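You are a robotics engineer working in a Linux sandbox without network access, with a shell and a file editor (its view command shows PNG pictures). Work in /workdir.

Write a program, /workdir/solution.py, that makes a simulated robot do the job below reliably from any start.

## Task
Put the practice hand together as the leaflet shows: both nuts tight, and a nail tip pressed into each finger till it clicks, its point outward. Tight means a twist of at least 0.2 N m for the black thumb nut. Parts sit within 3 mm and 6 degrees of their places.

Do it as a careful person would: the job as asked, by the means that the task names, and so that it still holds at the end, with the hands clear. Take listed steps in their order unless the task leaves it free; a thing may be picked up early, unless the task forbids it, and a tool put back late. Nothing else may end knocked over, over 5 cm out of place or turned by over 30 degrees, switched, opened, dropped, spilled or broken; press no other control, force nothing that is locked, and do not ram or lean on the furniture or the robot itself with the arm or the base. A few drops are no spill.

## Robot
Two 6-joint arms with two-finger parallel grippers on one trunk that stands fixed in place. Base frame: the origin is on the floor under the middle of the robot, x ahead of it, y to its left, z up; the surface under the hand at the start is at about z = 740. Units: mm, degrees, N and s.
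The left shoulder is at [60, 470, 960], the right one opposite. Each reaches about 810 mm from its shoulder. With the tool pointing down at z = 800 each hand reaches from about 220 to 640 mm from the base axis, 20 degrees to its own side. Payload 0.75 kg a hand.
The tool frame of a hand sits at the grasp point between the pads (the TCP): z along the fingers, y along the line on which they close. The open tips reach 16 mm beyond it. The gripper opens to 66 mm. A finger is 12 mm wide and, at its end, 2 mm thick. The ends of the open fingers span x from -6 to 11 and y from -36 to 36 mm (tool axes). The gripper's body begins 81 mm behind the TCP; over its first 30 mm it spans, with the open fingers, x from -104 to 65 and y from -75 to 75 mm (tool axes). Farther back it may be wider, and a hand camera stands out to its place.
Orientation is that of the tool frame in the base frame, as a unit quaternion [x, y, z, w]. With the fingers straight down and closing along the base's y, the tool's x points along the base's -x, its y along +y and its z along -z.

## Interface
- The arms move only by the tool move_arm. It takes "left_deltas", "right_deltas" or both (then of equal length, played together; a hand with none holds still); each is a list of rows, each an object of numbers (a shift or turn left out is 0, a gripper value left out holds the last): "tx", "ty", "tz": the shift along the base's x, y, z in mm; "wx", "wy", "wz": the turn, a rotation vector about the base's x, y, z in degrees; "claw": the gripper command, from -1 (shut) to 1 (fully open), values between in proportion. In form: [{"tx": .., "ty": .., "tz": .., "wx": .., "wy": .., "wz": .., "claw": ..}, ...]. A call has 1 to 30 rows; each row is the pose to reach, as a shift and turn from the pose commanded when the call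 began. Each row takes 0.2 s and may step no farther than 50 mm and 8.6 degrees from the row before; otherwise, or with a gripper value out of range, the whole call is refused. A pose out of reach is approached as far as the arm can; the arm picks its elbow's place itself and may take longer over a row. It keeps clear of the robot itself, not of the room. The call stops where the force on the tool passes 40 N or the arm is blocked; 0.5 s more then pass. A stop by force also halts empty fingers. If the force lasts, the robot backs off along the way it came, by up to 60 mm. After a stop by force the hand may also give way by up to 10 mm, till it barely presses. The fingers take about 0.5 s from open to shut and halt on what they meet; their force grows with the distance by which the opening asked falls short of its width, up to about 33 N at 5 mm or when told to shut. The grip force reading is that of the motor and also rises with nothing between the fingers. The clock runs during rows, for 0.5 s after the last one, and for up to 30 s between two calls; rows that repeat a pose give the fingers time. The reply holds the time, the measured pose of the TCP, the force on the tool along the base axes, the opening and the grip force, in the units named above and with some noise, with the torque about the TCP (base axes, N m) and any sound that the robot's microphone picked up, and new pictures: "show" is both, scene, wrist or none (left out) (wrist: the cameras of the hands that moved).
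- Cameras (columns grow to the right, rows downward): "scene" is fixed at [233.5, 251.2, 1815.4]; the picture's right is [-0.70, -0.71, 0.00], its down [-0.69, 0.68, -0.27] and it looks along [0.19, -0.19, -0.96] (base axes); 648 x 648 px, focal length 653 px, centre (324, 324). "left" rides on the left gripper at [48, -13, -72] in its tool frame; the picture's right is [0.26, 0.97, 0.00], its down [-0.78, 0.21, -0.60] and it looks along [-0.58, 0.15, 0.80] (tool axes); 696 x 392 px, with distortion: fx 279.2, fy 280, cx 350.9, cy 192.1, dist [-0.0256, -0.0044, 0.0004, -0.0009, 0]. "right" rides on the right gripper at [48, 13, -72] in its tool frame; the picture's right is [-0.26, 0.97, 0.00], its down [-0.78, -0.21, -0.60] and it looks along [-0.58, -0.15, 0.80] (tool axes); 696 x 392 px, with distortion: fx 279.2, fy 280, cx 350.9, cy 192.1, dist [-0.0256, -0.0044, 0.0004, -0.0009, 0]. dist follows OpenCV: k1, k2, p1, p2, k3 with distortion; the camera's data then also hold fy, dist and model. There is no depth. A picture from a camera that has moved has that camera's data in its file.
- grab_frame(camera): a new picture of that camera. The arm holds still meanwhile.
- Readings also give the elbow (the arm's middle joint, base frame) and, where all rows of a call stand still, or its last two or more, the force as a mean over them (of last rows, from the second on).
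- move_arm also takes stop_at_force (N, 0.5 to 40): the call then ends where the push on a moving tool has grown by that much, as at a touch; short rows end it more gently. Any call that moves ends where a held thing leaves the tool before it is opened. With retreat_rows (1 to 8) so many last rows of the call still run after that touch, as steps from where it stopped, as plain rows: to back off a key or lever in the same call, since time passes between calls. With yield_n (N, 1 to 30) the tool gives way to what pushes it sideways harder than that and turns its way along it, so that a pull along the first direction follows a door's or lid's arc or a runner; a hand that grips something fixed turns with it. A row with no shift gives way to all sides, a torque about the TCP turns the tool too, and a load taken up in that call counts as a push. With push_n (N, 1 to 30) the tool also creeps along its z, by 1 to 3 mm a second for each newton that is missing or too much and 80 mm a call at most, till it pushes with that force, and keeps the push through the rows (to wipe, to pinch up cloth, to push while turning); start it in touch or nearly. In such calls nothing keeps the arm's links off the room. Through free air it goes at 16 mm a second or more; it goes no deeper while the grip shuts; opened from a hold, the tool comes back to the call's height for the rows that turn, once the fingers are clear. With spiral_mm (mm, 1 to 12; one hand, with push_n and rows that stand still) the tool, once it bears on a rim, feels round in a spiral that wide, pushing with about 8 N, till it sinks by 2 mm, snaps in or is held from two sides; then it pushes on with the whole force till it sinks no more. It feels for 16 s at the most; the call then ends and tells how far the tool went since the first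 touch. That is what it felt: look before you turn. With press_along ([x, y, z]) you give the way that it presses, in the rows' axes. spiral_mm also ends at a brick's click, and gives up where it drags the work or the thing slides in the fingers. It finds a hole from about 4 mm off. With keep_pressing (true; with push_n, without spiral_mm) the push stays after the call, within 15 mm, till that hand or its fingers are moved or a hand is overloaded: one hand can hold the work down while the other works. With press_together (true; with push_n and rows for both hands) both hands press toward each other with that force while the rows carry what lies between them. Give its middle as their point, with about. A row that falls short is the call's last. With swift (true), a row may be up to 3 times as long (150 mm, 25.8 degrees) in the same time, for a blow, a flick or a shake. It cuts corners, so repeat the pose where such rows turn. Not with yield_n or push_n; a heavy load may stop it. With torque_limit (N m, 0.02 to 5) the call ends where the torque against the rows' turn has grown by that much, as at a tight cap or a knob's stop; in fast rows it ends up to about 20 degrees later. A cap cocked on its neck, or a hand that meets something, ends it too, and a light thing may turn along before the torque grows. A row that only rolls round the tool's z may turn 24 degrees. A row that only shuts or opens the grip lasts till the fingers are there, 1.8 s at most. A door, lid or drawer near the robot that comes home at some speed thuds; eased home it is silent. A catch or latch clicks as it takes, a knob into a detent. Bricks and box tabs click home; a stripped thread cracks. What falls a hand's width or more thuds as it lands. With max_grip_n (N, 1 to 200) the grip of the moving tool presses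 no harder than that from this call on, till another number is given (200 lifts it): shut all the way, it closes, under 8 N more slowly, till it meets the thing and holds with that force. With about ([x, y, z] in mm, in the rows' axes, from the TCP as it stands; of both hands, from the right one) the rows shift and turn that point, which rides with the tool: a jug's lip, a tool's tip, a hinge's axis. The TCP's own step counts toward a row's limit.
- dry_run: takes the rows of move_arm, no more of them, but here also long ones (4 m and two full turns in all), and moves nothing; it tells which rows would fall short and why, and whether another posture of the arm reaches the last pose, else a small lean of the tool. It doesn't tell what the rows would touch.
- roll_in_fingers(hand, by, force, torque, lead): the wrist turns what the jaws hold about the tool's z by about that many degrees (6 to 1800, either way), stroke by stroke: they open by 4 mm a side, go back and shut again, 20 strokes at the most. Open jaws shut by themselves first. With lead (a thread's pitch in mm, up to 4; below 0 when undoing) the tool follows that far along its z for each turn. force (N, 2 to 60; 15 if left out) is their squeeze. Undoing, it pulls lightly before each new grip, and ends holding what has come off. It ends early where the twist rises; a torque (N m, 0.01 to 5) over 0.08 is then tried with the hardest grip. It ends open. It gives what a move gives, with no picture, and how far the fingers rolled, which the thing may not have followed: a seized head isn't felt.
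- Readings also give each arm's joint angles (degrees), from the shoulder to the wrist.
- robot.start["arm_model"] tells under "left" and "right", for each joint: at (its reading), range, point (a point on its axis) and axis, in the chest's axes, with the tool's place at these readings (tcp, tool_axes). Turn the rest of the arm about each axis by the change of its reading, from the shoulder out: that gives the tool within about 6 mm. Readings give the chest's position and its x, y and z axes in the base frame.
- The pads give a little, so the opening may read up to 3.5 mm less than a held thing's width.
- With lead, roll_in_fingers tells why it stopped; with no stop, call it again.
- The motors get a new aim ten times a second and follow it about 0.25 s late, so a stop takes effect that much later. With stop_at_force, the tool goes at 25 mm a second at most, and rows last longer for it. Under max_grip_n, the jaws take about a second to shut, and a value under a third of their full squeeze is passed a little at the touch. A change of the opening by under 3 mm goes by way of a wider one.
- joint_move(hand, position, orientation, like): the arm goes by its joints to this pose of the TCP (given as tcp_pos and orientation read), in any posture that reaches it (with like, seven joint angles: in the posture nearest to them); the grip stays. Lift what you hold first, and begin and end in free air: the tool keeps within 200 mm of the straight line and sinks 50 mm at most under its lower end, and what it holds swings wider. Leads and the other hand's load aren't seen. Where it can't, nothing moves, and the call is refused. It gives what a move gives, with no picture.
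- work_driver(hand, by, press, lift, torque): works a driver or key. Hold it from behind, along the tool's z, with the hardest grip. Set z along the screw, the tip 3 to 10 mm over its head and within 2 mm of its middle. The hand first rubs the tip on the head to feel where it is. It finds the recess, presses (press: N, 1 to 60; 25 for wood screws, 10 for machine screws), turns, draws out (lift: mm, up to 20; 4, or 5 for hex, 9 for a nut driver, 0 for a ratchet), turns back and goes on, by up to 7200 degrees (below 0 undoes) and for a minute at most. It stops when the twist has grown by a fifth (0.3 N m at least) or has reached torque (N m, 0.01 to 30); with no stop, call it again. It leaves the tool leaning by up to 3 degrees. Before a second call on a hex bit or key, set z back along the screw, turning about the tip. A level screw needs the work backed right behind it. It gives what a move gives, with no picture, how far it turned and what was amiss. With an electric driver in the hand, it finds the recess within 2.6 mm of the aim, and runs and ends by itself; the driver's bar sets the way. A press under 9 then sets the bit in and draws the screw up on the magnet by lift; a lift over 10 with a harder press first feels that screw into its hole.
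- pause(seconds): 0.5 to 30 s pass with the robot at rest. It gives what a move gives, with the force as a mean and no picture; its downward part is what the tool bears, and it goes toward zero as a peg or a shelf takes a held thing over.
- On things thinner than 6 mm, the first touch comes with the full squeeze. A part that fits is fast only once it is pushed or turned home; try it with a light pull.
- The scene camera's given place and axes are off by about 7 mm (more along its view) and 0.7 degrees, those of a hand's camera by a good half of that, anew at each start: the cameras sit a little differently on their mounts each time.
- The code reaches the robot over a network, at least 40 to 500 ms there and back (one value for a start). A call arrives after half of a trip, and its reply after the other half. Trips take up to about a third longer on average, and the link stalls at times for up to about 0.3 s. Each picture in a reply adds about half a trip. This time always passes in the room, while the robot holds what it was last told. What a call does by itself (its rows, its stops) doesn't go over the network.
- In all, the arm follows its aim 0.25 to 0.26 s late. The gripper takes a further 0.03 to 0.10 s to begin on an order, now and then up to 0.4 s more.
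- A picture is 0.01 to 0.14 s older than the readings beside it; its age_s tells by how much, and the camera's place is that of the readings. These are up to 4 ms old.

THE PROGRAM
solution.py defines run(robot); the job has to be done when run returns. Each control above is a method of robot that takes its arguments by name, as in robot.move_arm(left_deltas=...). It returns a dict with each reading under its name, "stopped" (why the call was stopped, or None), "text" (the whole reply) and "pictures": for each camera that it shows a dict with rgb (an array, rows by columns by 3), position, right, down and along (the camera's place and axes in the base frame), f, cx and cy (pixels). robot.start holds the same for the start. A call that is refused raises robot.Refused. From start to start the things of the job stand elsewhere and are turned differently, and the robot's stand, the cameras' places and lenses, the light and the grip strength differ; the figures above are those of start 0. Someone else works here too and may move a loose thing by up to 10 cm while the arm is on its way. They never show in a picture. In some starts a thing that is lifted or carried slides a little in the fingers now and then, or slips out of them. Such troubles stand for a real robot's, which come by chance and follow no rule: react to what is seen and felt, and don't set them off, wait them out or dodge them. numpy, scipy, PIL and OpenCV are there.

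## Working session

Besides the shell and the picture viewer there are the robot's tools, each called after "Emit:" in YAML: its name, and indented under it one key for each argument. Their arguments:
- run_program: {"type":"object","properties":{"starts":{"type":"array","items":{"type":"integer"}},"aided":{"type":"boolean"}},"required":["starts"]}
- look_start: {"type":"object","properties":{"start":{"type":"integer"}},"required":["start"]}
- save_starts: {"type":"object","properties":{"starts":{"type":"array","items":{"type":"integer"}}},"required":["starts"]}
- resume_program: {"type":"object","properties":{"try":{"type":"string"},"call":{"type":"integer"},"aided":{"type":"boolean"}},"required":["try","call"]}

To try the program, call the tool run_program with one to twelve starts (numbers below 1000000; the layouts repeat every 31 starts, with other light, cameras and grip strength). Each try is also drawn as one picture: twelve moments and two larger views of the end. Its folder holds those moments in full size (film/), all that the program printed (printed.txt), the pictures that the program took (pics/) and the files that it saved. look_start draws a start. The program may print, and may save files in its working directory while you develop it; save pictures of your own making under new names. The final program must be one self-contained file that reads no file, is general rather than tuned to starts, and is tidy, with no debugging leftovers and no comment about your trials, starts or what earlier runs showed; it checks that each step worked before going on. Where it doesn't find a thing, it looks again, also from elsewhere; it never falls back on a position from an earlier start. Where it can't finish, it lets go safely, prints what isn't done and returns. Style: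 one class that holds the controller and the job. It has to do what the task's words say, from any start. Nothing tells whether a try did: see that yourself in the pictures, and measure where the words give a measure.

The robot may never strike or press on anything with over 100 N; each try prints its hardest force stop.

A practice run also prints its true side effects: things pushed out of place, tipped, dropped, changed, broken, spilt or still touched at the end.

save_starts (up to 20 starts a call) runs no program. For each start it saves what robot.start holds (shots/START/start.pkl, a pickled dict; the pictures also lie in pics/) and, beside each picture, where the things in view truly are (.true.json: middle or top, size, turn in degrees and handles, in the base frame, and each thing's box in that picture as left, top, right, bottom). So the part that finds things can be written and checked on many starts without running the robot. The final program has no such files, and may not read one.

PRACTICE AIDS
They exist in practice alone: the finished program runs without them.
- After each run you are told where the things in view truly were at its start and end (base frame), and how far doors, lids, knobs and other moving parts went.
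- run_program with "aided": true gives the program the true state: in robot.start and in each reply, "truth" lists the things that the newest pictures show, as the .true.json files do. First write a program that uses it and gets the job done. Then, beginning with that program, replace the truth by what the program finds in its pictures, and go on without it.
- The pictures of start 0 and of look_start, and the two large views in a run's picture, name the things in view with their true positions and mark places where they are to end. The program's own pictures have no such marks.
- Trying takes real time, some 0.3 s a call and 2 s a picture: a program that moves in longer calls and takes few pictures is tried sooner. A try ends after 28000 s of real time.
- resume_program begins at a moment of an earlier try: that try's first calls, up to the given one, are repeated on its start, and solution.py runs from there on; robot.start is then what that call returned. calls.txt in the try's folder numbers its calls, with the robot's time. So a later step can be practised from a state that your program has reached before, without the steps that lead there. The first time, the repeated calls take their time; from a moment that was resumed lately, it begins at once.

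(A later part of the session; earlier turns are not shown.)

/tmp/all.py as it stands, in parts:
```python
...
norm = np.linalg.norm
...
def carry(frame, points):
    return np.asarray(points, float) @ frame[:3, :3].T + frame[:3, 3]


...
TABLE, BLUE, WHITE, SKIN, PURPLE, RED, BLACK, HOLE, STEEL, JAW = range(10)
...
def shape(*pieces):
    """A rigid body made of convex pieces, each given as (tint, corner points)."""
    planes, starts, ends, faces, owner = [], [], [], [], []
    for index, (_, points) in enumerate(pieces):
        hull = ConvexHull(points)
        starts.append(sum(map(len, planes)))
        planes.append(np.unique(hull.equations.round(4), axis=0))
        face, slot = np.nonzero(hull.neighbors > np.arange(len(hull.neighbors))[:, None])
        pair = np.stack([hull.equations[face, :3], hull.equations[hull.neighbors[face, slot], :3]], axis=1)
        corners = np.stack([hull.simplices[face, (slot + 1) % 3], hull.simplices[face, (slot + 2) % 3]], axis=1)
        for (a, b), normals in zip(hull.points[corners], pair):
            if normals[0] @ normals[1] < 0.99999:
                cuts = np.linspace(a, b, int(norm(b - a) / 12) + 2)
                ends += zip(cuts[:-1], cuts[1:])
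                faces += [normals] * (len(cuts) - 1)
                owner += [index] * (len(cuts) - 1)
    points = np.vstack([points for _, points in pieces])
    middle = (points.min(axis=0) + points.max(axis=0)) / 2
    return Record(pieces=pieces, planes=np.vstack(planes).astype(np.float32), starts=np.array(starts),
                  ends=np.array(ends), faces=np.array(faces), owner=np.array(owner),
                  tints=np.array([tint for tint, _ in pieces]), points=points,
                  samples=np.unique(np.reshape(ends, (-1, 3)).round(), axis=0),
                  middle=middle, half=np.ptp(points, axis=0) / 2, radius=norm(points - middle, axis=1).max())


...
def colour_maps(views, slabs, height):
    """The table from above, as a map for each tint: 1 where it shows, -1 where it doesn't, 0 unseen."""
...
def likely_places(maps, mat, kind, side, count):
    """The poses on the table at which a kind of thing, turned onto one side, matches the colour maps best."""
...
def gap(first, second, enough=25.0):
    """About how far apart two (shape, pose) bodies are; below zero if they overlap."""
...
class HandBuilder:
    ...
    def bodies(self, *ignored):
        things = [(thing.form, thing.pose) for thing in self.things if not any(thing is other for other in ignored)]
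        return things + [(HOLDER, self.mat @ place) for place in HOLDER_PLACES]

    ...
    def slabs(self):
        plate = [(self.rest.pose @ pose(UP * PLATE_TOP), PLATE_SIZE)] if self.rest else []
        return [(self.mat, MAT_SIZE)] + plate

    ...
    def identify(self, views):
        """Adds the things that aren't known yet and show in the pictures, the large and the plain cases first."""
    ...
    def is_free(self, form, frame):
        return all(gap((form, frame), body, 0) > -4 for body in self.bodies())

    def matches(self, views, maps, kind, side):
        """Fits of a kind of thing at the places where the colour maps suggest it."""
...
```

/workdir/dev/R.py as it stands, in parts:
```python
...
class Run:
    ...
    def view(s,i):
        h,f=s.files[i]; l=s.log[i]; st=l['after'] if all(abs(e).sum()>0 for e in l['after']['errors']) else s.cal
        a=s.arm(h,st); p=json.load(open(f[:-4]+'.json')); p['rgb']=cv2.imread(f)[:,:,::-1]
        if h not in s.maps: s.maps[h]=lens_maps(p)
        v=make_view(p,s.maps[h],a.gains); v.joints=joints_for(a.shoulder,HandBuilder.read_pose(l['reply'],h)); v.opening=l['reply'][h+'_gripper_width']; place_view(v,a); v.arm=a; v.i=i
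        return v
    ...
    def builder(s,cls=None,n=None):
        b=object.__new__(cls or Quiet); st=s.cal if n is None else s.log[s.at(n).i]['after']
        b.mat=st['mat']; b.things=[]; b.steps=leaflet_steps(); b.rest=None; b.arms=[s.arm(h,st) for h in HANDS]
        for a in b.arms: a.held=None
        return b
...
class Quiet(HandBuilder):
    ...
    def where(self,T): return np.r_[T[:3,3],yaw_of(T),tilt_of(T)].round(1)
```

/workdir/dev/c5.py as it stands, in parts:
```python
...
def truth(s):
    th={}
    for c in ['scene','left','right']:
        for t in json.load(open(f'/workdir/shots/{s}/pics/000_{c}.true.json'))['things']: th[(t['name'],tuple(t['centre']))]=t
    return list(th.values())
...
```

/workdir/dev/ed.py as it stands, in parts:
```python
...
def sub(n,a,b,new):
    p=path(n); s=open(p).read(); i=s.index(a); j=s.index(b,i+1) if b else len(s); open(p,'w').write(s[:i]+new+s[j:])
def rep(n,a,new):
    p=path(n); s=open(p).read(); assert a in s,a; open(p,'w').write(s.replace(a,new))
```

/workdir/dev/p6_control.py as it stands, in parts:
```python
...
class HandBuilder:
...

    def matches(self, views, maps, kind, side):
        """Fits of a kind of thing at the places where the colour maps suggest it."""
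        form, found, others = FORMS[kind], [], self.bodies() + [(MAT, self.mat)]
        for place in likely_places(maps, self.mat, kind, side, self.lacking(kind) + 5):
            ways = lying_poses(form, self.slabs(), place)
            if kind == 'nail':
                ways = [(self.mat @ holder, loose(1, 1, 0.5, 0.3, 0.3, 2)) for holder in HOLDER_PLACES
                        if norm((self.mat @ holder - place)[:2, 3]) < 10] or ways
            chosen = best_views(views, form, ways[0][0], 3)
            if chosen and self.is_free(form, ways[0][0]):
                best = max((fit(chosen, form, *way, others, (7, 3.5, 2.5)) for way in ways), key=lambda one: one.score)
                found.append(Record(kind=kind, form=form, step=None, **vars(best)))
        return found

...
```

```bash
cd /workdir && cat dev/p7_choose.py dev/p8_skills.py dev/dbg.py dev/e7.py dev/R.py dev/res.py dev/ed.py
```

```text
    # ------------------------------------------------------------ choosing grips and places

    def seat_of(self, step):
        """Where a step's part belongs now."""
        if step.base is None:
            return self.rest.pose @ step.seat
        return (step.base.part.pose if step.base.part else self.seat_of(step.base)) @ step.seat

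    def free_spots(self, thing, kept_clear=()):
        """Poses in which a part can be put down flat on the mat, with room for the jaws round it."""
        taken = np.ones(MAP_SHAPE, np.uint8)
        for form, frame in self.bodies(thing) + list(kept_clear):
            corners = (carry(inverse(self.mat) @ frame, form.points)[:, :2] - MAP_CORNER) / CELL
            cv2.fillConvexPoly(taken, cv2.convexHull(corners.round().astype(np.int32)), 0)
        room = cv2.distanceTransform(taken, cv2.DIST_L2, 3) * CELL
        spots = SPOTS[::12] if thing.kind in ROUND else SPOTS
        across = np.stack(np.meshgrid(np.linspace(-1, 1, 7), (-1, 0, 1), 0), axis=-1).reshape(-1, 3)
        points = (thing.form.middle + across * thing.form.half) @ spots[:, :2, :3].transpose(0, 2, 1)
        points += spots[:, None, :2, 3]
        room = sample(room, (points - MAP_CORNER) / CELL).min(axis=1)
        good = (abs(points) < MAT_SIZE / 2 - 4).all(axis=(1, 2)) & (room > 16)
        chosen = self.dice.permutation(np.nonzero(good)[0])[:400]
        return self.mat @ spots[chosen], np.maximum(40 - room[chosen], 0) / 50

    def crowding(self, tool, width, ignored):
        """What it costs to have the jaws round a part here, for want of room."""
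        room = self.clearance(tool, min(width + 5, WIDE_OPEN), None, ignored)
        return OUT_OF_REACH if room < 0 else max(3 - room, 0) / 6

    def plan(self, thing, step=None, kept_clear=()):
        """The first move of the easiest way for a part to its seat, or without a step to any free spot.

        Where no single grip will do, the part is put down on the mat and gripped anew, twice at most.
        """
        grips, turns = grips_for(thing.kind), turns_of(thing.kind)
        spots, spot_costs = self.free_spots(thing, kept_clear) if thing.kind != 'nail' else (turns[:0], [])
        seats = self.seat_of(step) @ turns if step else turns[:0]
        frames = np.concatenate([[thing.pose], seats, spots])
        at_seat, at_spot = slice(1, 1 + len(seats)), slice(1 + len(seats), None)
        tools = frames[None] @ grips.tools[:, None]
        raised = tools.copy()
        raised[..., 2, 3] += 25
        raised[:, at_seat, 2, 3] += step.entry - 15 if step else 0
        costs = np.array([np.maximum(strain(arm, tools), strain(arm, raised)) for arm in self.arms])
        costs[..., at_seat] += grips.seating[:, None]
        checked, ignored = set(), [thing] + ([step.base.part] if step and step.kind == 'nail' else [])
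        while len(checked) < 150:
            to_go = np.r_[OUT_OF_REACH, np.zeros(len(seats)), np.add(spot_costs, OUT_OF_REACH * bool(step))]
            for legs in range(3):
                onward = costs + to_go
                totals = costs + (grips.costs + onward.min(axis=2))[..., None]
                if totals[..., 0].min() < RELAY_COST * (legs + 1):
                    break
                to_go[at_spot] = np.minimum(to_go[at_spot], totals.min(axis=(0, 1))[at_spot] + spot_costs + RELAY_COST)
            hand, row = np.unravel_index(totals[..., 0].argmin(), totals.shape[:2])
            column, cost = onward[hand, row].argmin(), totals[hand, row, 0]
            if cost >= OUT_OF_REACH:
                break
            needed = {(row, 0), (row, column)}
            if step and column > len(seats):
                next_grip = np.unravel_index(totals[..., column].argmin(), totals.shape[:2])
                needed |= {(next_grip[1], column), (next_grip[1], onward[next_grip].argmin())}
            extra = {pair: self.crowding(tools[pair], grips.widths[pair[0]], ignored) for pair in needed - checked}
            if sum(extra.values()) < 0.01 + len(checked) / 20:
                return Record(cost=cost, arm=self.arms[hand], thing=thing, grip=grips.tools[row], ignored=ignored,
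                              width=grips.widths[row], goal=frames[column],
                              turn=turns[column - 1] if column <= len(seats) else None)
            for (row, column), cost in extra.items():
                costs[:, row, column] += cost
            checked |= needed
        return Record(cost=OUT_OF_REACH, thing=thing)

    # ------------------------------------------------------------ handling parts

    def room_for_jaws(self, tool, move):
        """How wide to open the jaws round a part."""
        for spare in (20, 15, 11, 8, 6):
            opening = min(move.width + spare, WIDE_OPEN)
            if self.clearance(shifted(tool, 1.5 * UP), opening, None, move.ignored) > min(spare / 5, 3):
                break
        return opening

    def pick(self, move):
        """Grips a part and lifts it. Returns False if it lies so differently that the plan has to be renewed."""
        arm, thing = move.arm, move.thing
        planned = thing.pose @ move.grip
        self.travel(arm, self.short_of(arm, planned, 12) @ pose([0, 0, -26]), WIDE_OPEN)
        if (self.track(self.look(arm), thing, (2, 2, 0.5, 1, 1, 2)) or 0) < 0.6:
            self.lose(thing, 'is not where it was')
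        goal = thing.pose @ move.grip
        if norm(twist_between(planned, goal)) > 8:
            return False
        self.hold(arm, opening=self.room_for_jaws(goal, move))
        miss = self.approach(arm, goal, tolerance=0.6 if thing.kind == 'nail' else 1.2)
        if norm(miss) > 4:
            raise RuntimeError(f'the jaws did not get round the {thing.kind}')
        self.hold(arm, opening=0, max_grip_n=FIRM_GRIP)
        self.say('   closed', arm.width, self.reply[arm.name + '_grip_force'], twist_between(arm.tool, goal))  #D
        if not -5 < arm.width - move.width < 4:
            raise RuntimeError(f'the jaws missed the {thing.kind}')
        arm.held, thing.local, thing.width = thing, inverse(arm.tool) @ thing.pose, arm.width
        thing.local[1, 3] -= carry(thing.local @ move.grip, TIP)[1]
        self.glide(arm, shifted(arm.tool, UP * 20), 4)
        return True

    def release(self, move):
        arm = move.arm
        self.press(arm, 0 * UP, 1)
        arm.held = None
        self.hold(arm, opening=self.room_for_jaws(arm.tool, move))
        self.glide(arm, arm.tool @ pose([0, 0, -32]), 5)
        self.hold(arm, opening=WIDE_OPEN)

    def set_down(self, move):
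        arm, thing = move.arm, move.thing
        goal = move.goal @ inverse(thing.local)
        self.travel(arm, self.short_of(arm, goal, 15))
        self.glide(arm, goal, 3)
        self.release(move)
        thing.pose = flat(*thing.pose[:2, 3], MAT_TOP, yaw_of(thing.pose))
        if (self.track(self.look(arm), thing, (2, 2, 0.5, 0.5, 0.5, 3)) or 0) < 0.6:
            self.lose(thing, 'does not lie as it was put down')

    def offset(self, thing, step):
        """How far the mouth of a part is from where it belongs."""
        return carry(thing.pose, step.mouth) - carry(self.seat_of(step), step.mouth)

    def insert(self, move, step):
        """Brings the held part over its studs, pins, peg or socket and slides it on."""
        arm, thing = move.arm, move.thing

        def tool_at(height):
            return shifted(self.seat_of(step) @ move.turn, UP * height) @ inverse(thing.local)

        self.travel(arm, self.short_of(arm, tool_at(step.entry), 16))
        for attempt in range(9):
            view = self.look(arm)
            self.track_held(view, arm)
            self.track(view, step.base.part if step.base else self.rest)
            goal = shifted(tool_at(step.entry + 1), rz(137 * attempt) @ [0.25 * max(attempt - 2, 0), 0, 0])
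            miss = self.approach(arm, goal, carry(thing.local, step.mouth), 0.45)
            if norm(miss[:2]) < 1.5:
                self.inch(arm, miss - 3.5 * UP)
                self.say('  enter', self.offset(thing, step), arm.force)  #D
                if self.offset(thing, step)[2] > step.entry - 1.5:
                    self.press(arm, -3 * UP - 4 * unit(self.offset(thing, step) * [1, 1, 0]))
                    self.say('  pushed', self.offset(thing, step), arm.force)  #D
                if self.offset(thing, step)[2] < step.entry - 1.5:
                    self.glide(arm, tool_at(max(step.entry - 7, step.stop)), 1.5)
                    self.track_held(self.look(arm), arm)
                    self.say('  in', self.offset(thing, step), twist_between(self.seat_of(step) @ move.turn, thing.pose)[3:], arm.force)  #D
                    offset = self.offset(thing, step)
                    if offset[2] < step.entry - 2.5 and norm(offset[:2]) < 2.5:
                        break
            self.glide(arm, shifted(arm.tool, UP * (step.entry + 3 - self.offset(thing, step)[2])), 3)
            self.glide(arm, self.short_of(arm, tool_at(step.entry), 16))
        else:
            raise RuntimeError(f'the {step.name} does not go on')
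        if self.offset(thing, step)[2] > step.stop + 2:
            self.glide(arm, tool_at(step.stop), 4)
        self.press(arm, -3 * UP)
        self.say('  seated', self.offset(thing, step), arm.force)  #D

    def confirm(self, move, step):
        """Checks in a picture that the part sits where it belongs."""
        view, thing = self.look(move.arm), move.thing
        thing.pose = shifted(self.seat_of(step) @ move.turn, UP * step.stop)
        self.track(view, self.rest)
        thing.pose = shifted(self.seat_of(step) @ move.turn, UP * step.stop)
        thing.spread = loose(0.4, 0.4, 1, 1, 1, 1.5)
        score = self.track(view, thing)
        self.say('  final', twist_between(self.seat_of(step) @ move.turn, thing.pose))  #D
        if (score or 0) < 0.55:
            self.lose(thing, 'is not on its seat')
        step.part, thing.step = thing, step

    def search(self, kind):
        """Looks for a kind of thing where it was last seen, where there was a hint of it, then everywhere."""
        for point in [self.last_seen] * (self.last_seen is not None) + self.hunches[:3]:
            if self.lacking(kind):
                arm = min(self.arms, key=lambda one: norm(one.shoulder - point))
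                heading = bearing(point - arm.shoulder)
                self.identify([self.look_at(arm, point, 240, heading + change) for change in (-110, 0, 110)])
        self.last_seen = None
        for arm in self.arms:
            if self.lacking(kind):
                self.identify(self.survey(arm))
        if self.lacking(kind):
            raise RuntimeError(f'a {kind} is not to be found')

    def fit_part(self, step):
        for _ in range(6):
            self.search(step.kind)
            move = min((self.plan(thing, step) for thing in self.things if thing.kind == step.kind and not thing.step),
                       key=lambda one: one.cost)
            if move.cost >= OUT_OF_REACH:
                raise RuntimeError(f'the {step.name} is out of reach')
            self.say('MOVE', step.name, round(move.cost, 1), move.arm.name, carry(move.grip, TIP), turn_vector(move.grip[:3, :3] @ DOWN).round(), self.where(move.goal), 'relay' * (move.turn is None))  #D
            if not self.pick(move):
                continue
            if move.turn is None:
                self.set_down(move)
                continue
            self.insert(move, step)
            self.after_insert(move, step)  #D
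            self.release(move)
            self.confirm(move, step)
            return

    def back_off(self):
        for arm in self.arms:
            if not arm.parked:
                arm.held = None
                self.hold(arm, opening=min(arm.width + 8, WIDE_OPEN))
                self.glide(arm, arm.tool @ pose([0, 0, -30]))


import pickle, time, io, zlib, base64
np.set_printoptions(precision=2,suppress=True,linewidth=250)
RESUME=None
class Proxy:
    def __init__(s,robot,b): s.robot=robot; s.b=b; s.start=robot.start; s.Refused=robot.Refused
    def __getattr__(s,name):
        def f(**kw):
            b=s.b; b.snap()
            r=getattr(s.robot,name)(**kw)
            b.log.append(dict(control=name,kw={k:(v[-1:]+[len(v)] if 'deltas' in k else v) for k,v in kw.items()},reply={k:v for k,v in r.items() if k!='pictures'},pics=list(r.get('pictures',{})),before=b.state() if r.get('pictures') else None,aims=[getattr(a,'aim',None) for a in b.arms]))
            extra=[l for l in r['text'].split('\n') if not l.startswith(('left_','right_','chest','time_s','left joints','right joints','stopped','truth','picture')) and l.strip()]
            if extra and name!='grab_frame': b.say('  TEXT',*extra)
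            return r
        return f
class Pk(pickle.Pickler):
    def persistent_id(s,o):
        if isinstance(o,Record):
            for k,v in FORMS.items():
                if o is v: return k
class Upk(pickle.Unpickler):
    def persistent_load(s,k): return FORMS[k]
class Debug(HandBuilder):
    def __init__(self,robot):
        self.log=[]; self.lines=[]; self.t0=time.time(); self.first=0
        if RESUME:
            self.first,self.st,blob=pickle.loads(zlib.decompress(base64.b85decode(RESUME)))
            self.__dict__.update(Upk(io.BytesIO(blob)).load()); self.robot=Proxy(robot,self)
            for a in self.arms:
                p=self.st['pictures'][a.name]; a.maps=lens_maps(dict(p,rgb=np.zeros(p['rgb'],np.uint8)))
            self.note(robot.start)
        else:
            self.st={k:v for k,v in robot.start.items() if k!='pictures'}; self.st['pictures']={h:dict(p,rgb=p['rgb'].shape) for h,p in robot.start['pictures'].items()}
            super().__init__(Proxy(robot,self))
    def say(self,*a):
        self.lines.append(f"[{self.first+len(self.log)} {self.reply['time_s']:.0f}] "+' '.join(' '.join(str(x).split()).replace('[ ','[').replace(' ]',']') for x in a))
    def where(self,T): return np.r_[T[:3,3],yaw_of(T),tilt_of(T)].round(1)
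    def snap(self):
        if not self.log: return
        if self.log[-1]['pics']: self.log[-1]['after']=self.state()
        maps=[a.maps for a in self.arms]
        for a in self.arms: a.maps=None
        f=io.BytesIO(); Pk(f).dump({k:v for k,v in self.__dict__.items() if k not in('robot','log','lines','t0','first','st','reply','views')})
        for a,m in zip(self.arms,maps): a.maps=m
        self.log[-1]['blob']=f.getvalue()
    def state(self):
        return dict(mat=self.mat,errors=[a.errors.copy() for a in self.arms],gains=[a.gains.copy() for a in self.arms],mounts=[a.mount for a in self.arms],
            things=[(t.kind,t.pose.copy(),t.spread.copy(),t.step and t.step.name,[a.name for a in self.arms if a.held is t]) for t in self.things])
    def dump(self):
        self.snap()
        if self.log: self.log[-1]['after']=self.state()
        pickle.dump(dict(start=self.st,log=self.log,first=self.first),open('log.pkl','wb')); open('trace.txt','w').write('\n'.join(self.lines)+'\n')
        print('wall',round(time.time()-self.t0),'cpu',round(time.process_time()))
def guarded(robot,f):
    b=Debug(robot)
    try: f(b)
    except Exception:
        import traceback; print(traceback.format_exc()[-600:]); b.lines.append(traceback.format_exc())
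    b.dump()
def after(self,move,step):
    if step.kind=='nail':
        for f in (8,16,24):
            self.press(move.arm,-f*UP); self.say('  press',f,self.offset(move.thing,step),move.arm.force,move.arm.width)
            if 'click' in self.reply['text']: break
Debug.after_insert=after
def go(self):
    if self.mat is None: self.get_bearings()
    for step in self.steps:
        if step.part or step.base and not step.base.part: continue
        for k in range(3):
            try:
                self.fit_part(step); break
            except RuntimeError as e:
                self.say('TROUBLE',e)
                if any(a.held for a in self.arms): return
                self.back_off()
def run(robot): guarded(robot,go)
from V import *
import json
class Run:
    def __init__(s,n,st=None):
        s.dir=rundir(n,st); d=pickle.load(open(s.dir+'/log.pkl','rb')); s.log=d['log']; s.start=d['start']; s.first=d.get('first',0)
        s.files={}
        for h in HANDS:
            fs=sorted([f for f in glob.glob(f'{s.dir}/pics/*_{h}.png') if not f.endswith(f'/000_{h}.png')],key=lambda f:int(f.split('/')[-1].split('_')[0]))
            idx=[i for i,l in enumerate(s.log) if h in l['pics']]
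            for i,f in zip(idx,fs[len(fs)-len(idx):] if len(fs)>len(idx) else fs): s.files[i]=(h,f)
        s.maps={}
        s.idx=sorted(s.files)
        s.cal=next((l['after'] for l in s.log if l.get('after') and all(abs(e).sum()>0 for e in l['after']['errors'])),None)
    def arm(s,h,st):
        k=HANDS.index(h)
        return Record(name=h,shoulder=np.add(s.start['chest position'],s.start['arm_model'][h]['point'][1]),errors=st['errors'][k].copy(),mount=st['mounts'][k],gains=st['gains'][k])
    def view(s,i):
        h,f=s.files[i]; l=s.log[i]; st=l['after'] if all(abs(e).sum()>0 for e in l['after']['errors']) else s.cal
        a=s.arm(h,st); p=json.load(open(f[:-4]+'.json')); p['rgb']=cv2.imread(f)[:,:,::-1]
        if h not in s.maps: s.maps[h]=lens_maps(p)
        v=make_view(p,s.maps[h],a.gains); v.joints=joints_for(a.shoulder,HandBuilder.read_pose(l['reply'],h)); v.opening=l['reply'][h+'_gripper_width']; place_view(v,a); v.arm=a; v.i=i
        return v
    def at(s,n):
        "view for trace tag [n ..]"
        return s.view(max(i for i in s.idx if i<n-s.first))
    def things(s,i,when='after'): return [(FORMS[t[0]],t[1]) for t in s.log[i][when]['things']]
    def show(s,ns,scale=1,box=None,cols=2,when='after',plain=False,gamma=1):
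        ims=[]
        for n in ns:
            v=s.at(n); th=[] if plain else s.things(v.i,when)
            ims.append(draw2(v,th,scale,box,gamma))
        mont(ims,'/workdir/v/a.png',cols,1,list(ns))
    def builder(s,cls=None,n=None):
        b=object.__new__(cls or Quiet); st=s.cal if n is None else s.log[s.at(n).i]['after']
        b.mat=st['mat']; b.things=[]; b.steps=leaflet_steps(); b.rest=None; b.arms=[s.arm(h,st) for h in HANDS]
        for a in b.arms: a.held=None
        return b
def draw2(view,bodies,scale=1,box=None,gamma=1):
    im=draw(view,[],scale,box,gamma); o=np.zeros(2) if box is None else np.array(box[:2])
    for k,b in enumerate(bodies):
        m=outline(view,b[0],b[1],bodies[:k]+bodies[k+1:],400)
        if m is None: continue
        for p in ((m.pixels-o+0.5)*scale-0.5)[::2 if scale<2 else 1]:
            x,y=np.round(p).astype(int)
            if 0<=x<im.shape[1] and 0<=y<im.shape[0]: im[y:y+1+(scale>2),x:x+1+(scale>2)]=(0,255,0)
    return im
class Quiet(HandBuilder):
    def say(self,*a): print(' '.join(' '.join(str(x).split()) for x in a))
    def where(self,T): return np.r_[T[:3,3],yaw_of(T),tilt_of(T)].round(1)
# usage: res.py RUN START CALL  -> appends the saved state to solution.py
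import sys,pickle,zlib,base64
sys.path.insert(0,'/workdir/dev')
from L import rundir
d=pickle.load(open(rundir(sys.argv[1],sys.argv[2])+'/log.pkl','rb')); n=int(sys.argv[3])
blob=d['log'][n-d['first']-1]['blob']
open('/workdir/solution.py','a').write('\nRESUME=%r\n'%base64.b85encode(zlib.compress(pickle.dumps((n,d['start'],blob)))))
def path(n):
    import glob; return glob.glob(f'/workdir/dev/p{n}_*.py')[0]
def sub(n,a,b,new):
    p=path(n); s=open(p).read(); i=s.index(a); j=s.index(b,i+1) if b else len(s); open(p,'w').write(s[:i]+new+s[j:])
def rep(n,a,new):
    p=path(n); s=open(p).read(); assert a in s,a; open(p,'w').write(s.replace(a,new))
```

```bash
cd /workdir && ls runs | tail -8; for s in 23 85; do echo == $s; cat runs/018_start$s/trace.txt | cut -c1-260; done
```

```text
015_start85
016_start0
017_start0
017_start31
018_start116
018_start23
018_start54
018_start85
== 23
[30 55] calibrated left 0.99 [0.19 -0.48 -0.49 -2.65 1.97 -0.49 0.02 0.03 -0.17 -0.02 9.75 -2.05 -2.41 -0.37 0.41 0.43 -1.76 1.09 7.31 -0.07 -0.26 0.13]
[55 101] calibrated right 0.99 [0.04 0.34 -0.59 -0.7 0.53 -1.03 0.02 -0. -0.12 -0. 1.39 -4.59 -1.83 0.07 -0.24 0.09 -1.33 4.05 1.56 -0.19 -0.04 0.01]
[55 101] found rest 0.98 [427.1 16.1 745.7 -87.6 0.1]
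[55 101] found dome 0.99 [607.7 354.3 745.6 176.6 0.1]
[55 101] found bolster 0.9 [363.2 207.8 745.9 163.8 0.1]
[55 101] found palm 0.83 [521. 199.1 746.2 179.8 0.1]
[55 101] found thumb 0.98 [574.7 -448.7 739.5 -89.1 0.1]
[55 101] found long finger 0.96 [502.3 -373.3 745.6 -119. 0.6]
[55 101] found medium finger 0.94 [594.2 -63.6 746. 77.7 0.1]
[55 101] found medium finger 0.93 [525.3 -239.8 745.6 179.8 0.]
[55 101] found short finger 0.89 [300.8 -186.7 744.2 78.1 4.4]
[55 101] found nail 0.99 [414.2 -285.2 758.1 180. 0.]
[55 101] found nail 0.99 [414.6 -135.2 757.9 179.4 0.]
[55 101] found nail 0.98 [414.4 -335.3 757.8 -179.9 0.]
[55 101] found nail 0.98 [414.4 -235.2 758.1 -179.9 0.]
[55 101] found riser 0.94 [630.1 252.5 740. -0.4 0.1]
[55 101] found nail 0.93 [414.5 -185.3 758. 179.8 0.1]
[55 101] found nut 0.87 [304.2 33.6 740.4 0.3 9.4]
[55 101] found nut 0.81 [603.7 -160.2 746. -2.3 0.]
[55 101] found riser 0.94 [630.1 252.5 740. -0.4 0.1]
[55 101] MOVE rear riser 0.5 left [0. 0. 8.] [0. -18. 0.] [433.2 109.5 757.7 -42.6 0.1] 
[58 134] track riser 0.95 178 [0.98 -0.47 -0.43 -0.12 0.1 0.1] [0.32 0.14 0.34 0.53 0.48 2.79]
[63 141] approach [2.5 0.9 -7.7] [0.8 0.6 -2.5] [0.2 -0.5 -0.9] [-1. -0.4 -0.4] [-0. 0.3 -0.1]
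[64 142] closed 25.7 32.8 [-1.17 0.41 -0.44 0.01 0.28 -0.08]
[67 148] track riser 0.99 162 [-0.28 0.22 0.41 -0.57 -0.11 0.01] [0.18 0.13 0.16 0.37 0.32 1.28]
[67 148] track rest 1.0 148 [0.58 -0.57 0.02 0.07 -0.01 0.02] [0.08 0.11 0.14 0.07 0.1 0.06]
[71 152] approach [2.8 -0.9 -7.4] [1. -0.2 -2.3] [0.4 -0.2 -0.1] [-0.1 -0.2 0.2] [0. -0.1 -0.2]
[72 154] enter [0.36 -0.23 61.43] [-4.3 5.4 1.3]
[74 156] track riser 0.99 160 [-0.11 0.25 -0.29 1.41 0.4 -0.22] [0.18 0.13 0.16 0.37 0.32 1.29]
[74 156] in [-0.9 0.65 54.94] [3.01 0.64 -0.54] [0. -0.3 1.4]
[76 160] seated [-0.71 -0.35 0.23] [-0.4 2.3 3.3]
[81 166] track rest 0.96 157 [-0.07 -0.18 0.17 -0.02 -0.01 -0.02] [0.09 0.09 0.11 0.09 0.07 0.09]
[81 166] track riser 0.96 121 [-0.21 0.03 -0.1 -0.12 -0.13 -0.25] [0.35 0.27 0.34 0.52 0.52 1.39]
[81 166] final [-0.41 0.06 -0.2 -0.25 -0.25 -0.]
Traceback (most recent call last):
  File "solution.py", line 1561, in guarded
    try: f(b)
         ~^^^
  File "solution.py", line 1577, in go
    self.fit_part(step); break
    ~~~~~~~~~~~~~^^^^^^
  File "solution.py", line 1483, in fit_part
    move = min((self.plan(thing, step) for thing in self.things if thing.kind == step.kind and not thing.step),
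ValueError: min() iterable argument is empty

== 85
[30 63] calibrated left 0.96 [0.38 -0.73 -0.44 -2.68 2.06 -0.62 0.03 0.02 -0. -0.05 -14.57 -6.49 -2.62 -0.34 0.42 0.85 0.42 -0.51 -1.39 -0.28 -0.07 -0.16]
[55 113] calibrated right 0.98 [0.23 0.19 -0.64 -0.7 0.65 -1. 0.03 -0. -0.1 0.06 -13.41 -9. -2.23 0.08 -0.2 0.51 0.47 3.54 -4.67 0.49 -0.17 -0.]
[55 113] found rest 0.98 [407.2 15.4 746.4 -87. 0.]
[55 113] found dome 0.97 [584.1 355.3 746.3 177.1 0.6]
[55 113] found palm 0.87 [499.2 199.4 746.3 -179.6 0.1]
[55 113] found bolster 0.84 [341.4 206.1 745.6 164.4 0.2]
[55 113] found long finger 0.96 [485.9 -373. 746.1 -118.5 0.2]
[55 113] found thumb 0.96 [559.4 -447.8 739.8 -88.5 0.]
[55 113] found medium finger 0.96 [574.9 -62.9 745.6 78.3 0.]
[55 113] found medium finger 0.94 [507.6 -239.6 745.6 -179.6 0.1]
[55 113] found short finger 0.92 [282.9 -188.7 743.9 78.7 5.1]
[55 113] found nail 0.98 [396.1 -136. 758.2 179.8 0.]
[55 113] found nail 0.97 [396.6 -186.1 758.1 -179.7 0.]
[55 113] found nail 0.97 [397.2 -286.1 758. -179.6 0.]
[55 113] found nail 0.97 [396.8 -236.1 758.2 -179.3 0.]
[55 113] found nail 0.96 [397.6 -336. 758.1 -179.4 0.]
[55 113] found riser 0.88 [608. 253.5 740.1 -0. 0.]
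[55 113] found nut 0.78 [585.4 -159.2 746. -0. 0.]
[55 113] found nut 0.76 [284.7 31.8 741.1 -1.7 12.1]
[55 113] found riser 0.88 [608. 253.5 740.1 -0. 0.]
[55 113] MOVE rear riser 0.5 left [0. 0. 8.] [0. -18. 0.] [412.2 108.8 758.4 -42. 0.] 
[58 146] track riser 0.95 165 [1.38 0.11 -0.25 0.07 0.05 0.66] [0.33 0.14 0.38 0.55 0.5 2.88]
[63 154] approach [1.9 0.8 -7.9] [1.9 0.5 -1.7] [-0.2 -0. -1.2] [-0.2 -0.2 -0.1] [0.1 -0.1 -0.]
[64 155] closed 25.7 31.3 [-0.52 -0.27 0.06 0.05 -0.21 -0.12]
[67 162] track riser 0.99 157 [-0.56 0.62 0.03 -0.23 -0.31 0.03] [0.21 0.14 0.19 0.41 0.36 1.31]
[67 162] track rest 0.98 146 [0.93 -0.63 -0.24 -0.03 -0.17 -0.09] [0.09 0.12 0.16 0.08 0.11 0.07]
[71 167] approach [3.7 0.7 -5.3] [2. 1.1 -2.2] [0.7 0.1 -0.4] [-0.8 -0.2 0.3] [-0.1 -0.2 0.2]
[72 168] enter [1.73 -1.23 63.15] [-3.8 5.9 2.3]
[73 170] pushed [1.73 -1.58 63.05] [2.9 -4.2 5.5]
[76 174] track riser 0.98 155 [0.57 -0.59 0.3 0.58 0.11 -0.02] [0.21 0.14 0.19 0.4 0.36 1.31]
[76 174] track rest 0.99 150 [0.13 -0.26 -0.05 -0.05 -0.07 -0.] [0.09 0.12 0.16 0.08 0.11 0.07]
[84 183] approach [2.5 0.8 -7.6] [1.9 0.2 0.4] [1.8 0.2 0.6] [1.6 0.2 0.5] [0.5 0.2 0.9] [0.4 -0.4 0.1] [0.4 -0.5 0.2] [-0.7 -0.4 0.2]
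[85 184] enter [1.34 -1.09 63.58] [-2.8 2.1 2.7]
[86 186] pushed [-0.7 0.58 61.79] [2.3 -2. 2.1]
[88 188] track riser 0.98 154 [-0.09 0.12 -0.3 -0.65 -0.39 -0.2] [0.21 0.15 0.2 0.44 0.38 1.34]
[88 188] in [0.58 -0.03 54.72] [-1.19 -0.99 -0.3] [0.1 -0.1 2.1]
[90 194] seated [0.52 -0.33 -0.36] [-1.2 1.3 3.4]
[95 200] track rest 0.96 159 [0.21 -0.02 0.03 0.02 0.05 0.02] [0.08 0.1 0.12 0.09 0.08 0.09]
[95 200] track riser 0.96 107 [-0.16 -0.1 0.03 -0.09 -0.16 -0.05] [0.38 0.28 0.41 0.61 0.59 1.42]
[95 200] final [-0.31 -0.21 0.07 -0.18 -0.33 -0.]
Traceback (most recent call last):
  File "solution.py", line 1561, in guarded
    try: f(b)
         ~^^^
  File "solution.py", line 1577, in go
    self.fit_part(step); break
    ~~~~~~~~~~~~~^^^^^^
  File "solution.py", line 1483, in fit_part
    move = min((self.plan(thing, step) for thing in self.things if thing.kind == step.kind and not thing.step),
ValueError: min() iterable argument is empty
```

```bash
cd /workdir/dev && python3 - <<'E'
from ed import *
rep(2,"""samples=np.unique(np.reshape(ends, (-1, 3)).round(), axis=0),""","""samples=np.unique(np.vstack([np.reshape(ends, (-1, 3)), cores]).round(), axis=0),""")
rep(2,"""    middle = (points.min(axis=0) + points.max(axis=0)) / 2
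""","""    middle = (points.min(axis=0) + points.max(axis=0)) / 2
    cores = [points.mean(axis=0) for _, points in pieces]
""")
rep(6,"return all(gap((form, frame), body, 0) > -4 for body in self.bodies())","return all(gap((form, frame), body, 0) > -4 and norm((frame - body[1])[:3, 3]) > 6 * (body[0] is form)\n                   for body in self.bodies())")
E
cat t13.py V.py; python3 t13.py 18:23 18:85 18:54 18:116
```

```text
from R import *
import time
for a in sys.argv[1:]:
    n,st=a.split(':'); r=Run(n,st); b=r.builder(); last=max(i for i in r.idx if not all(abs(e).sum()>0 for e in r.log[i]['before']['errors'])); vs=[r.view(i) for i in r.idx if i<=last]
    b.say=lambda *a:0; t=time.time(); b.identify(vs)
    print(a,round(time.time()-t),' '.join(f"{t.kind[:3]}{t.score*100:.0f}"+(f"/{tilt_of(t.pose):.0f}" if tilt_of(t.pose)>3 else '') for t in b.things),[k for k in FORMS if b.lacking(k)])
import sys,os; sys.path.insert(0,'/workdir/dev')
os.environ['OPENBLAS_NUM_THREADS']='1'
from L import *
_src=''.join(open(_f).read() for _f in sorted(glob.glob('/workdir/dev/p[0-9]*.py'))); open('/tmp/all.py','w').write(_src); exec(compile(_src,'/tmp/all.py','exec'))
def img(view): return np.ascontiguousarray(np.clip(view.rgb,0,255).astype(np.uint8)[:,:,::-1])
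def draw(view,items,scale=1,box=None,gamma=1):
    im=img(view)
    if gamma!=1: im=(255*(im/255)**gamma).astype(np.uint8)
    o=np.zeros(2)
    if box is not None:
        x0,y0,w,h=map(int,box); o=np.array([x0,y0]); im=cv2.warpAffine(im,np.float32([[1,0,-x0],[0,1,-y0]]),(w,h))
    im=cv2.resize(im,None,fx=scale,fy=scale,interpolation=cv2.INTER_CUBIC)
    for it in items:
        if isinstance(it,tuple):
            m=outline(view,it[0],it[1],[],900)
            if m is None: continue
            px=m.pixels; hit=np.ones(len(px),bool)
        else:
            if it.marks is None: continue
            px=project(view,carry(it.pose,it.marks.points))[0]; hit=it.marks.hit
        for p,h in zip((px-o+0.5)*scale-0.5,hit):
            if abs(p).max()<1e4: cv2.circle(im,tuple(np.round(p).astype(int)),1 if scale>1.5 else 0,(0,255,0) if h else (0,0,255),-1)
    return im
def overhead(view,frame,x0,x1,y0,y1,z,res):
    X,Y=np.meshgrid(np.arange(x0,x1,res),np.arange(y1,y0,-res))
    px,d=project(view,carry(frame,np.stack([X,Y,X*0+z],-1))); px[d<20]=-99
    px=px.astype(np.float32)
    return cv2.remap(view.rgb,px,None,cv2.INTER_CUBIC),cv2.remap(view.clear,px,None,cv2.INTER_LINEAR),d
18:23 21 res98 dom99 bol91 pal82 thu97 lon96 med94 med93 sho89/5 ris87 nut84/10 nut81 ['riser', 'nail']
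18:85 21 res98 dom96 pal87 bol83 thu96 med95 med95 lon94 sho90/5 ris87 nut78 nut76/12 ['riser', 'nail']
18:54 19 res97 dom97 bol86 pal86 thu96 lon95 med94 med93 sho90/6 ris85 nut84 nut82/9 ['riser', 'nail']
18:116 20 res97 bol96 dom95 pal81 thu97 lon95 med93 med93 sho88/5 ris92 nut85/12 nut76 ['riser', 'nail']
```

```bash
cd /workdir/dev && python3 - <<'E'
from ed import *
rep(2,"""samples=np.unique(np.vstack([np.reshape(ends, (-1, 3)), cores]).round(), axis=0),""","""samples=np.unique(np.reshape(ends, (-1, 3)).round(), axis=0),""")
rep(2,"""    cores = [points.mean(axis=0) for _, points in pieces]
""","")
sub(6,"        return all(gap((form, frame), body, 0) > -4 and","\n\n    def matches","""        return all(gap((form, frame), (other, place), 0) > -4 and
                   (other is not form or norm(carry(frame, form.middle) - carry(place, form.middle)) > 10)
                   for other, place in self.bodies())""")
E
cat > t16.py <<'E'
from R import *
from c5 import truth
r=Run(18,23); b=r.builder(); last=max(i for i in r.idx if not all(abs(e).sum()>0 for e in r.log[i]['before']['errors'])); vs=[r.view(i) for i in r.idx if i<=last]
b.identify(vs)
print(b.hunches)
maps=colour_maps(vs,b.slabs(),14)
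for m in b.matches(vs,maps,'riser',np.eye(3)): print(b.where(m.pose),m.score)
for k,v in truth(23).items():
    if 'ris' in k: print(k,v)
E
cat c5.py | head -20; python3 t16.py | tail -14
```

```text
from V import *
import json
def truth(s):
    th={}
    for c in ['scene','left','right']:
        for t in json.load(open(f'/workdir/shots/{s}/pics/000_{c}.true.json'))['things']: th[(t['name'],tuple(t['centre']))]=t
    return list(th.values())
def matpose(s):
    n=max([t for t in truth(s) if 'nail' in t['name']],key=lambda t:t['centre'][1])
    return flat(*n['centre'][:2],740,n['yaw']+90)@flat(50,150,0)
if __name__=='__main__':
  ims=[]
  for s in range(31):
    p=pickle.load(open(f'/workdir/shots/{s}/start.pkl','rb'))['pictures']['scene']
    v=make_view(p,lens_maps(p),white_balance(p['rgb']))
    im=np.clip(overhead(v,matpose(s)@flat(0,0,0,-90),-700,750,-260,330,0,3.2)[0],0,255).astype(np.uint8)[:,:,::-1].copy()
    im[int((330-230)/3.2),::3]=(0,0,255); im[int((330+208)/3.2),::3]=(0,0,255); im[::3,int((700+650)/3.2)]=(0,0,255)
    ims.append(im)
    far=[]
    for t in truth(s):
found medium finger 0.94 [ 525.2 -239.9 745.8 179.8 0.1]
found medium finger 0.93 [594. -63.7 745.8 77.7 0.1]
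found short finger 0.89 [ 301. -186.5 743.9 78.1 4.6]
found nail 0.99 [ 414.2 -285.2 757.9 180. 0. ]
found nail 0.99 [ 414.8 -135.2 757.8 179.4 0. ]
found nail 0.98 [ 414.4 -235.3 757.9 -180. 0. ]
found nail 0.98 [ 414.4 -335.3 757.8 -179.9 0. ]
found nail 0.93 [ 414.7 -185.3 757.9 179.8 0.1]
found riser 0.87 [629.7 252.7 740.2 -0.1 0.1]
found nut 0.84 [304.4 33.6 740.8 -1.3 10. ]
found nut 0.81 [ 603.6 -160.2 746. -3.5 0. ]
[array([706.24,  -2.28, 739.85]), array([686.06,  72.21, 740.04]), array([707.53,  94.63, 754.23]), array([430.74, 105.89, 771.94]), array([ 292.01, -232.87,  754.03]), array([691.01,  70.51, 754.06])]
[706.2  -2.3 739.8   0.5   0. ] 0.3158205081817786
[686.1  72.2 740.   -0.2   0. ] 0.28255840806156246Traceback (most recent call last):
  File "/workdir/dev/t16.py", line 8, in <module>
    for k,v in truth(23).items():
               ^^^^^^^^^^^^^^^
AttributeError: 'list' object has no attribute 'items'
```

```bash
cd /workdir/dev && cat > t16.py <<'E'
from R import *
from c5 import truth
r=Run(18,23); b=r.builder(); last=max(i for i in r.idx if not all(abs(e).sum()>0 for e in r.log[i]['before']['errors'])); vs=[r.view(i) for i in r.idx if i<=last]
b.say=lambda *a:0
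b.identify(vs)
maps=colour_maps(vs,b.slabs(),14)
for p in likely_places(maps,b.mat,'riser',np.eye(3),15): print(b.where(p))
for t in truth(23):
    if 'ris' in t['name']: print(t['name'],t['centre'])
im=np.hstack([((maps[k]+1)*127).astype(np.uint8) for k in (WHITE,HOLE,BLACK)])
cv2.imwrite('/workdir/v/a.png',im[::-1])
E
python3 t16.py | tail -24
```

```text
[708.1  -2.4 746.   -0.2   0. ]
[ 575.  -417.5  746.    -0.2    0. ]
[441.4 104.8 746.   -0.2   0. ]
[685.8  74.2 746.   -0.2   0. ]
[ 293.5 -232.3  746.    -0.2    0. ]
[630.8 252.8 746.   -0.2   0. ]
[391.4 -73.5 746.   -0.2   0. ]
[417.2  32.9 746.   -0.2   0. ]
[425.4 316.4 746.   -0.2   0. ]
[649.9 119.3 746.   -0.2   0. ]
[669.3  86.2 746.   -0.2   0. ]
[ 673.1 -186.8  746.    -0.2    0. ]
[661.3 -90.7 746.   -0.2   0. ]
[ 664.3 -114.8  746.    -0.2    0. ]
[ 676.  -210.8  746.    -0.2    0. ]
round riser [626.0, 259.0, 749.0]
round riser [420.0, 321.0, 755.0]
```

View /workdir/v/a.png

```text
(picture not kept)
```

```bash
cd /workdir/dev && grep -n "def is_free" -A6 p6_control.py && grep -n "cores" p2_vision.py; grep -n "def matches" -A16 p6_control.py
```

```text
280:    def is_free(self, form, frame):
281-        return all(gap((form, frame), (other, place), 0) > -4 and
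282-                   (other is not form or norm(carry(frame, form.middle) - carry(place, form.middle)) > 10)
283-                   for other, place in self.bodies())
284-
285-    def matches(self, views, maps, kind, side):
286-        """Fits of a kind of thing at the places where the colour maps suggest it."""
285:    def matches(self, views, maps, kind, side):
286-        """Fits of a kind of thing at the places where the colour maps suggest it."""
287-        form, found, others = FORMS[kind], [], self.bodies() + [(MAT, self.mat)]
288-        for place in likely_places(maps, self.mat, kind, side, self.lacking(kind) + 5):
289-            ways = lying_poses(form, self.slabs(), place)
290-            if kind == 'nail':
291-                ways = [(self.mat @ holder, loose(1, 1, 0.5, 0.3, 0.3, 2)) for holder in HOLDER_PLACES
292-                        if norm((self.mat @ holder - place)[:2, 3]) < 10] or ways
293-            chosen = best_views(views, form, ways[0][0], 3)
294-            if chosen and self.is_free(form, ways[0][0]):
295-                best = max((fit(chosen, form, *way, others, (7, 3.5, 2.5)) for way in ways), key=lambda one: one.score)
296-                found.append(Record(kind=kind, form=form, step=None, **vars(best)))
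297-        return found
298-
299-    def admit(self, matches, least):
300-        for match in sorted(matches, key=lambda match: -match.score):
301-            if match.score > least and self.lacking(match.kind) and self.is_free(match.form, match.pose):
```

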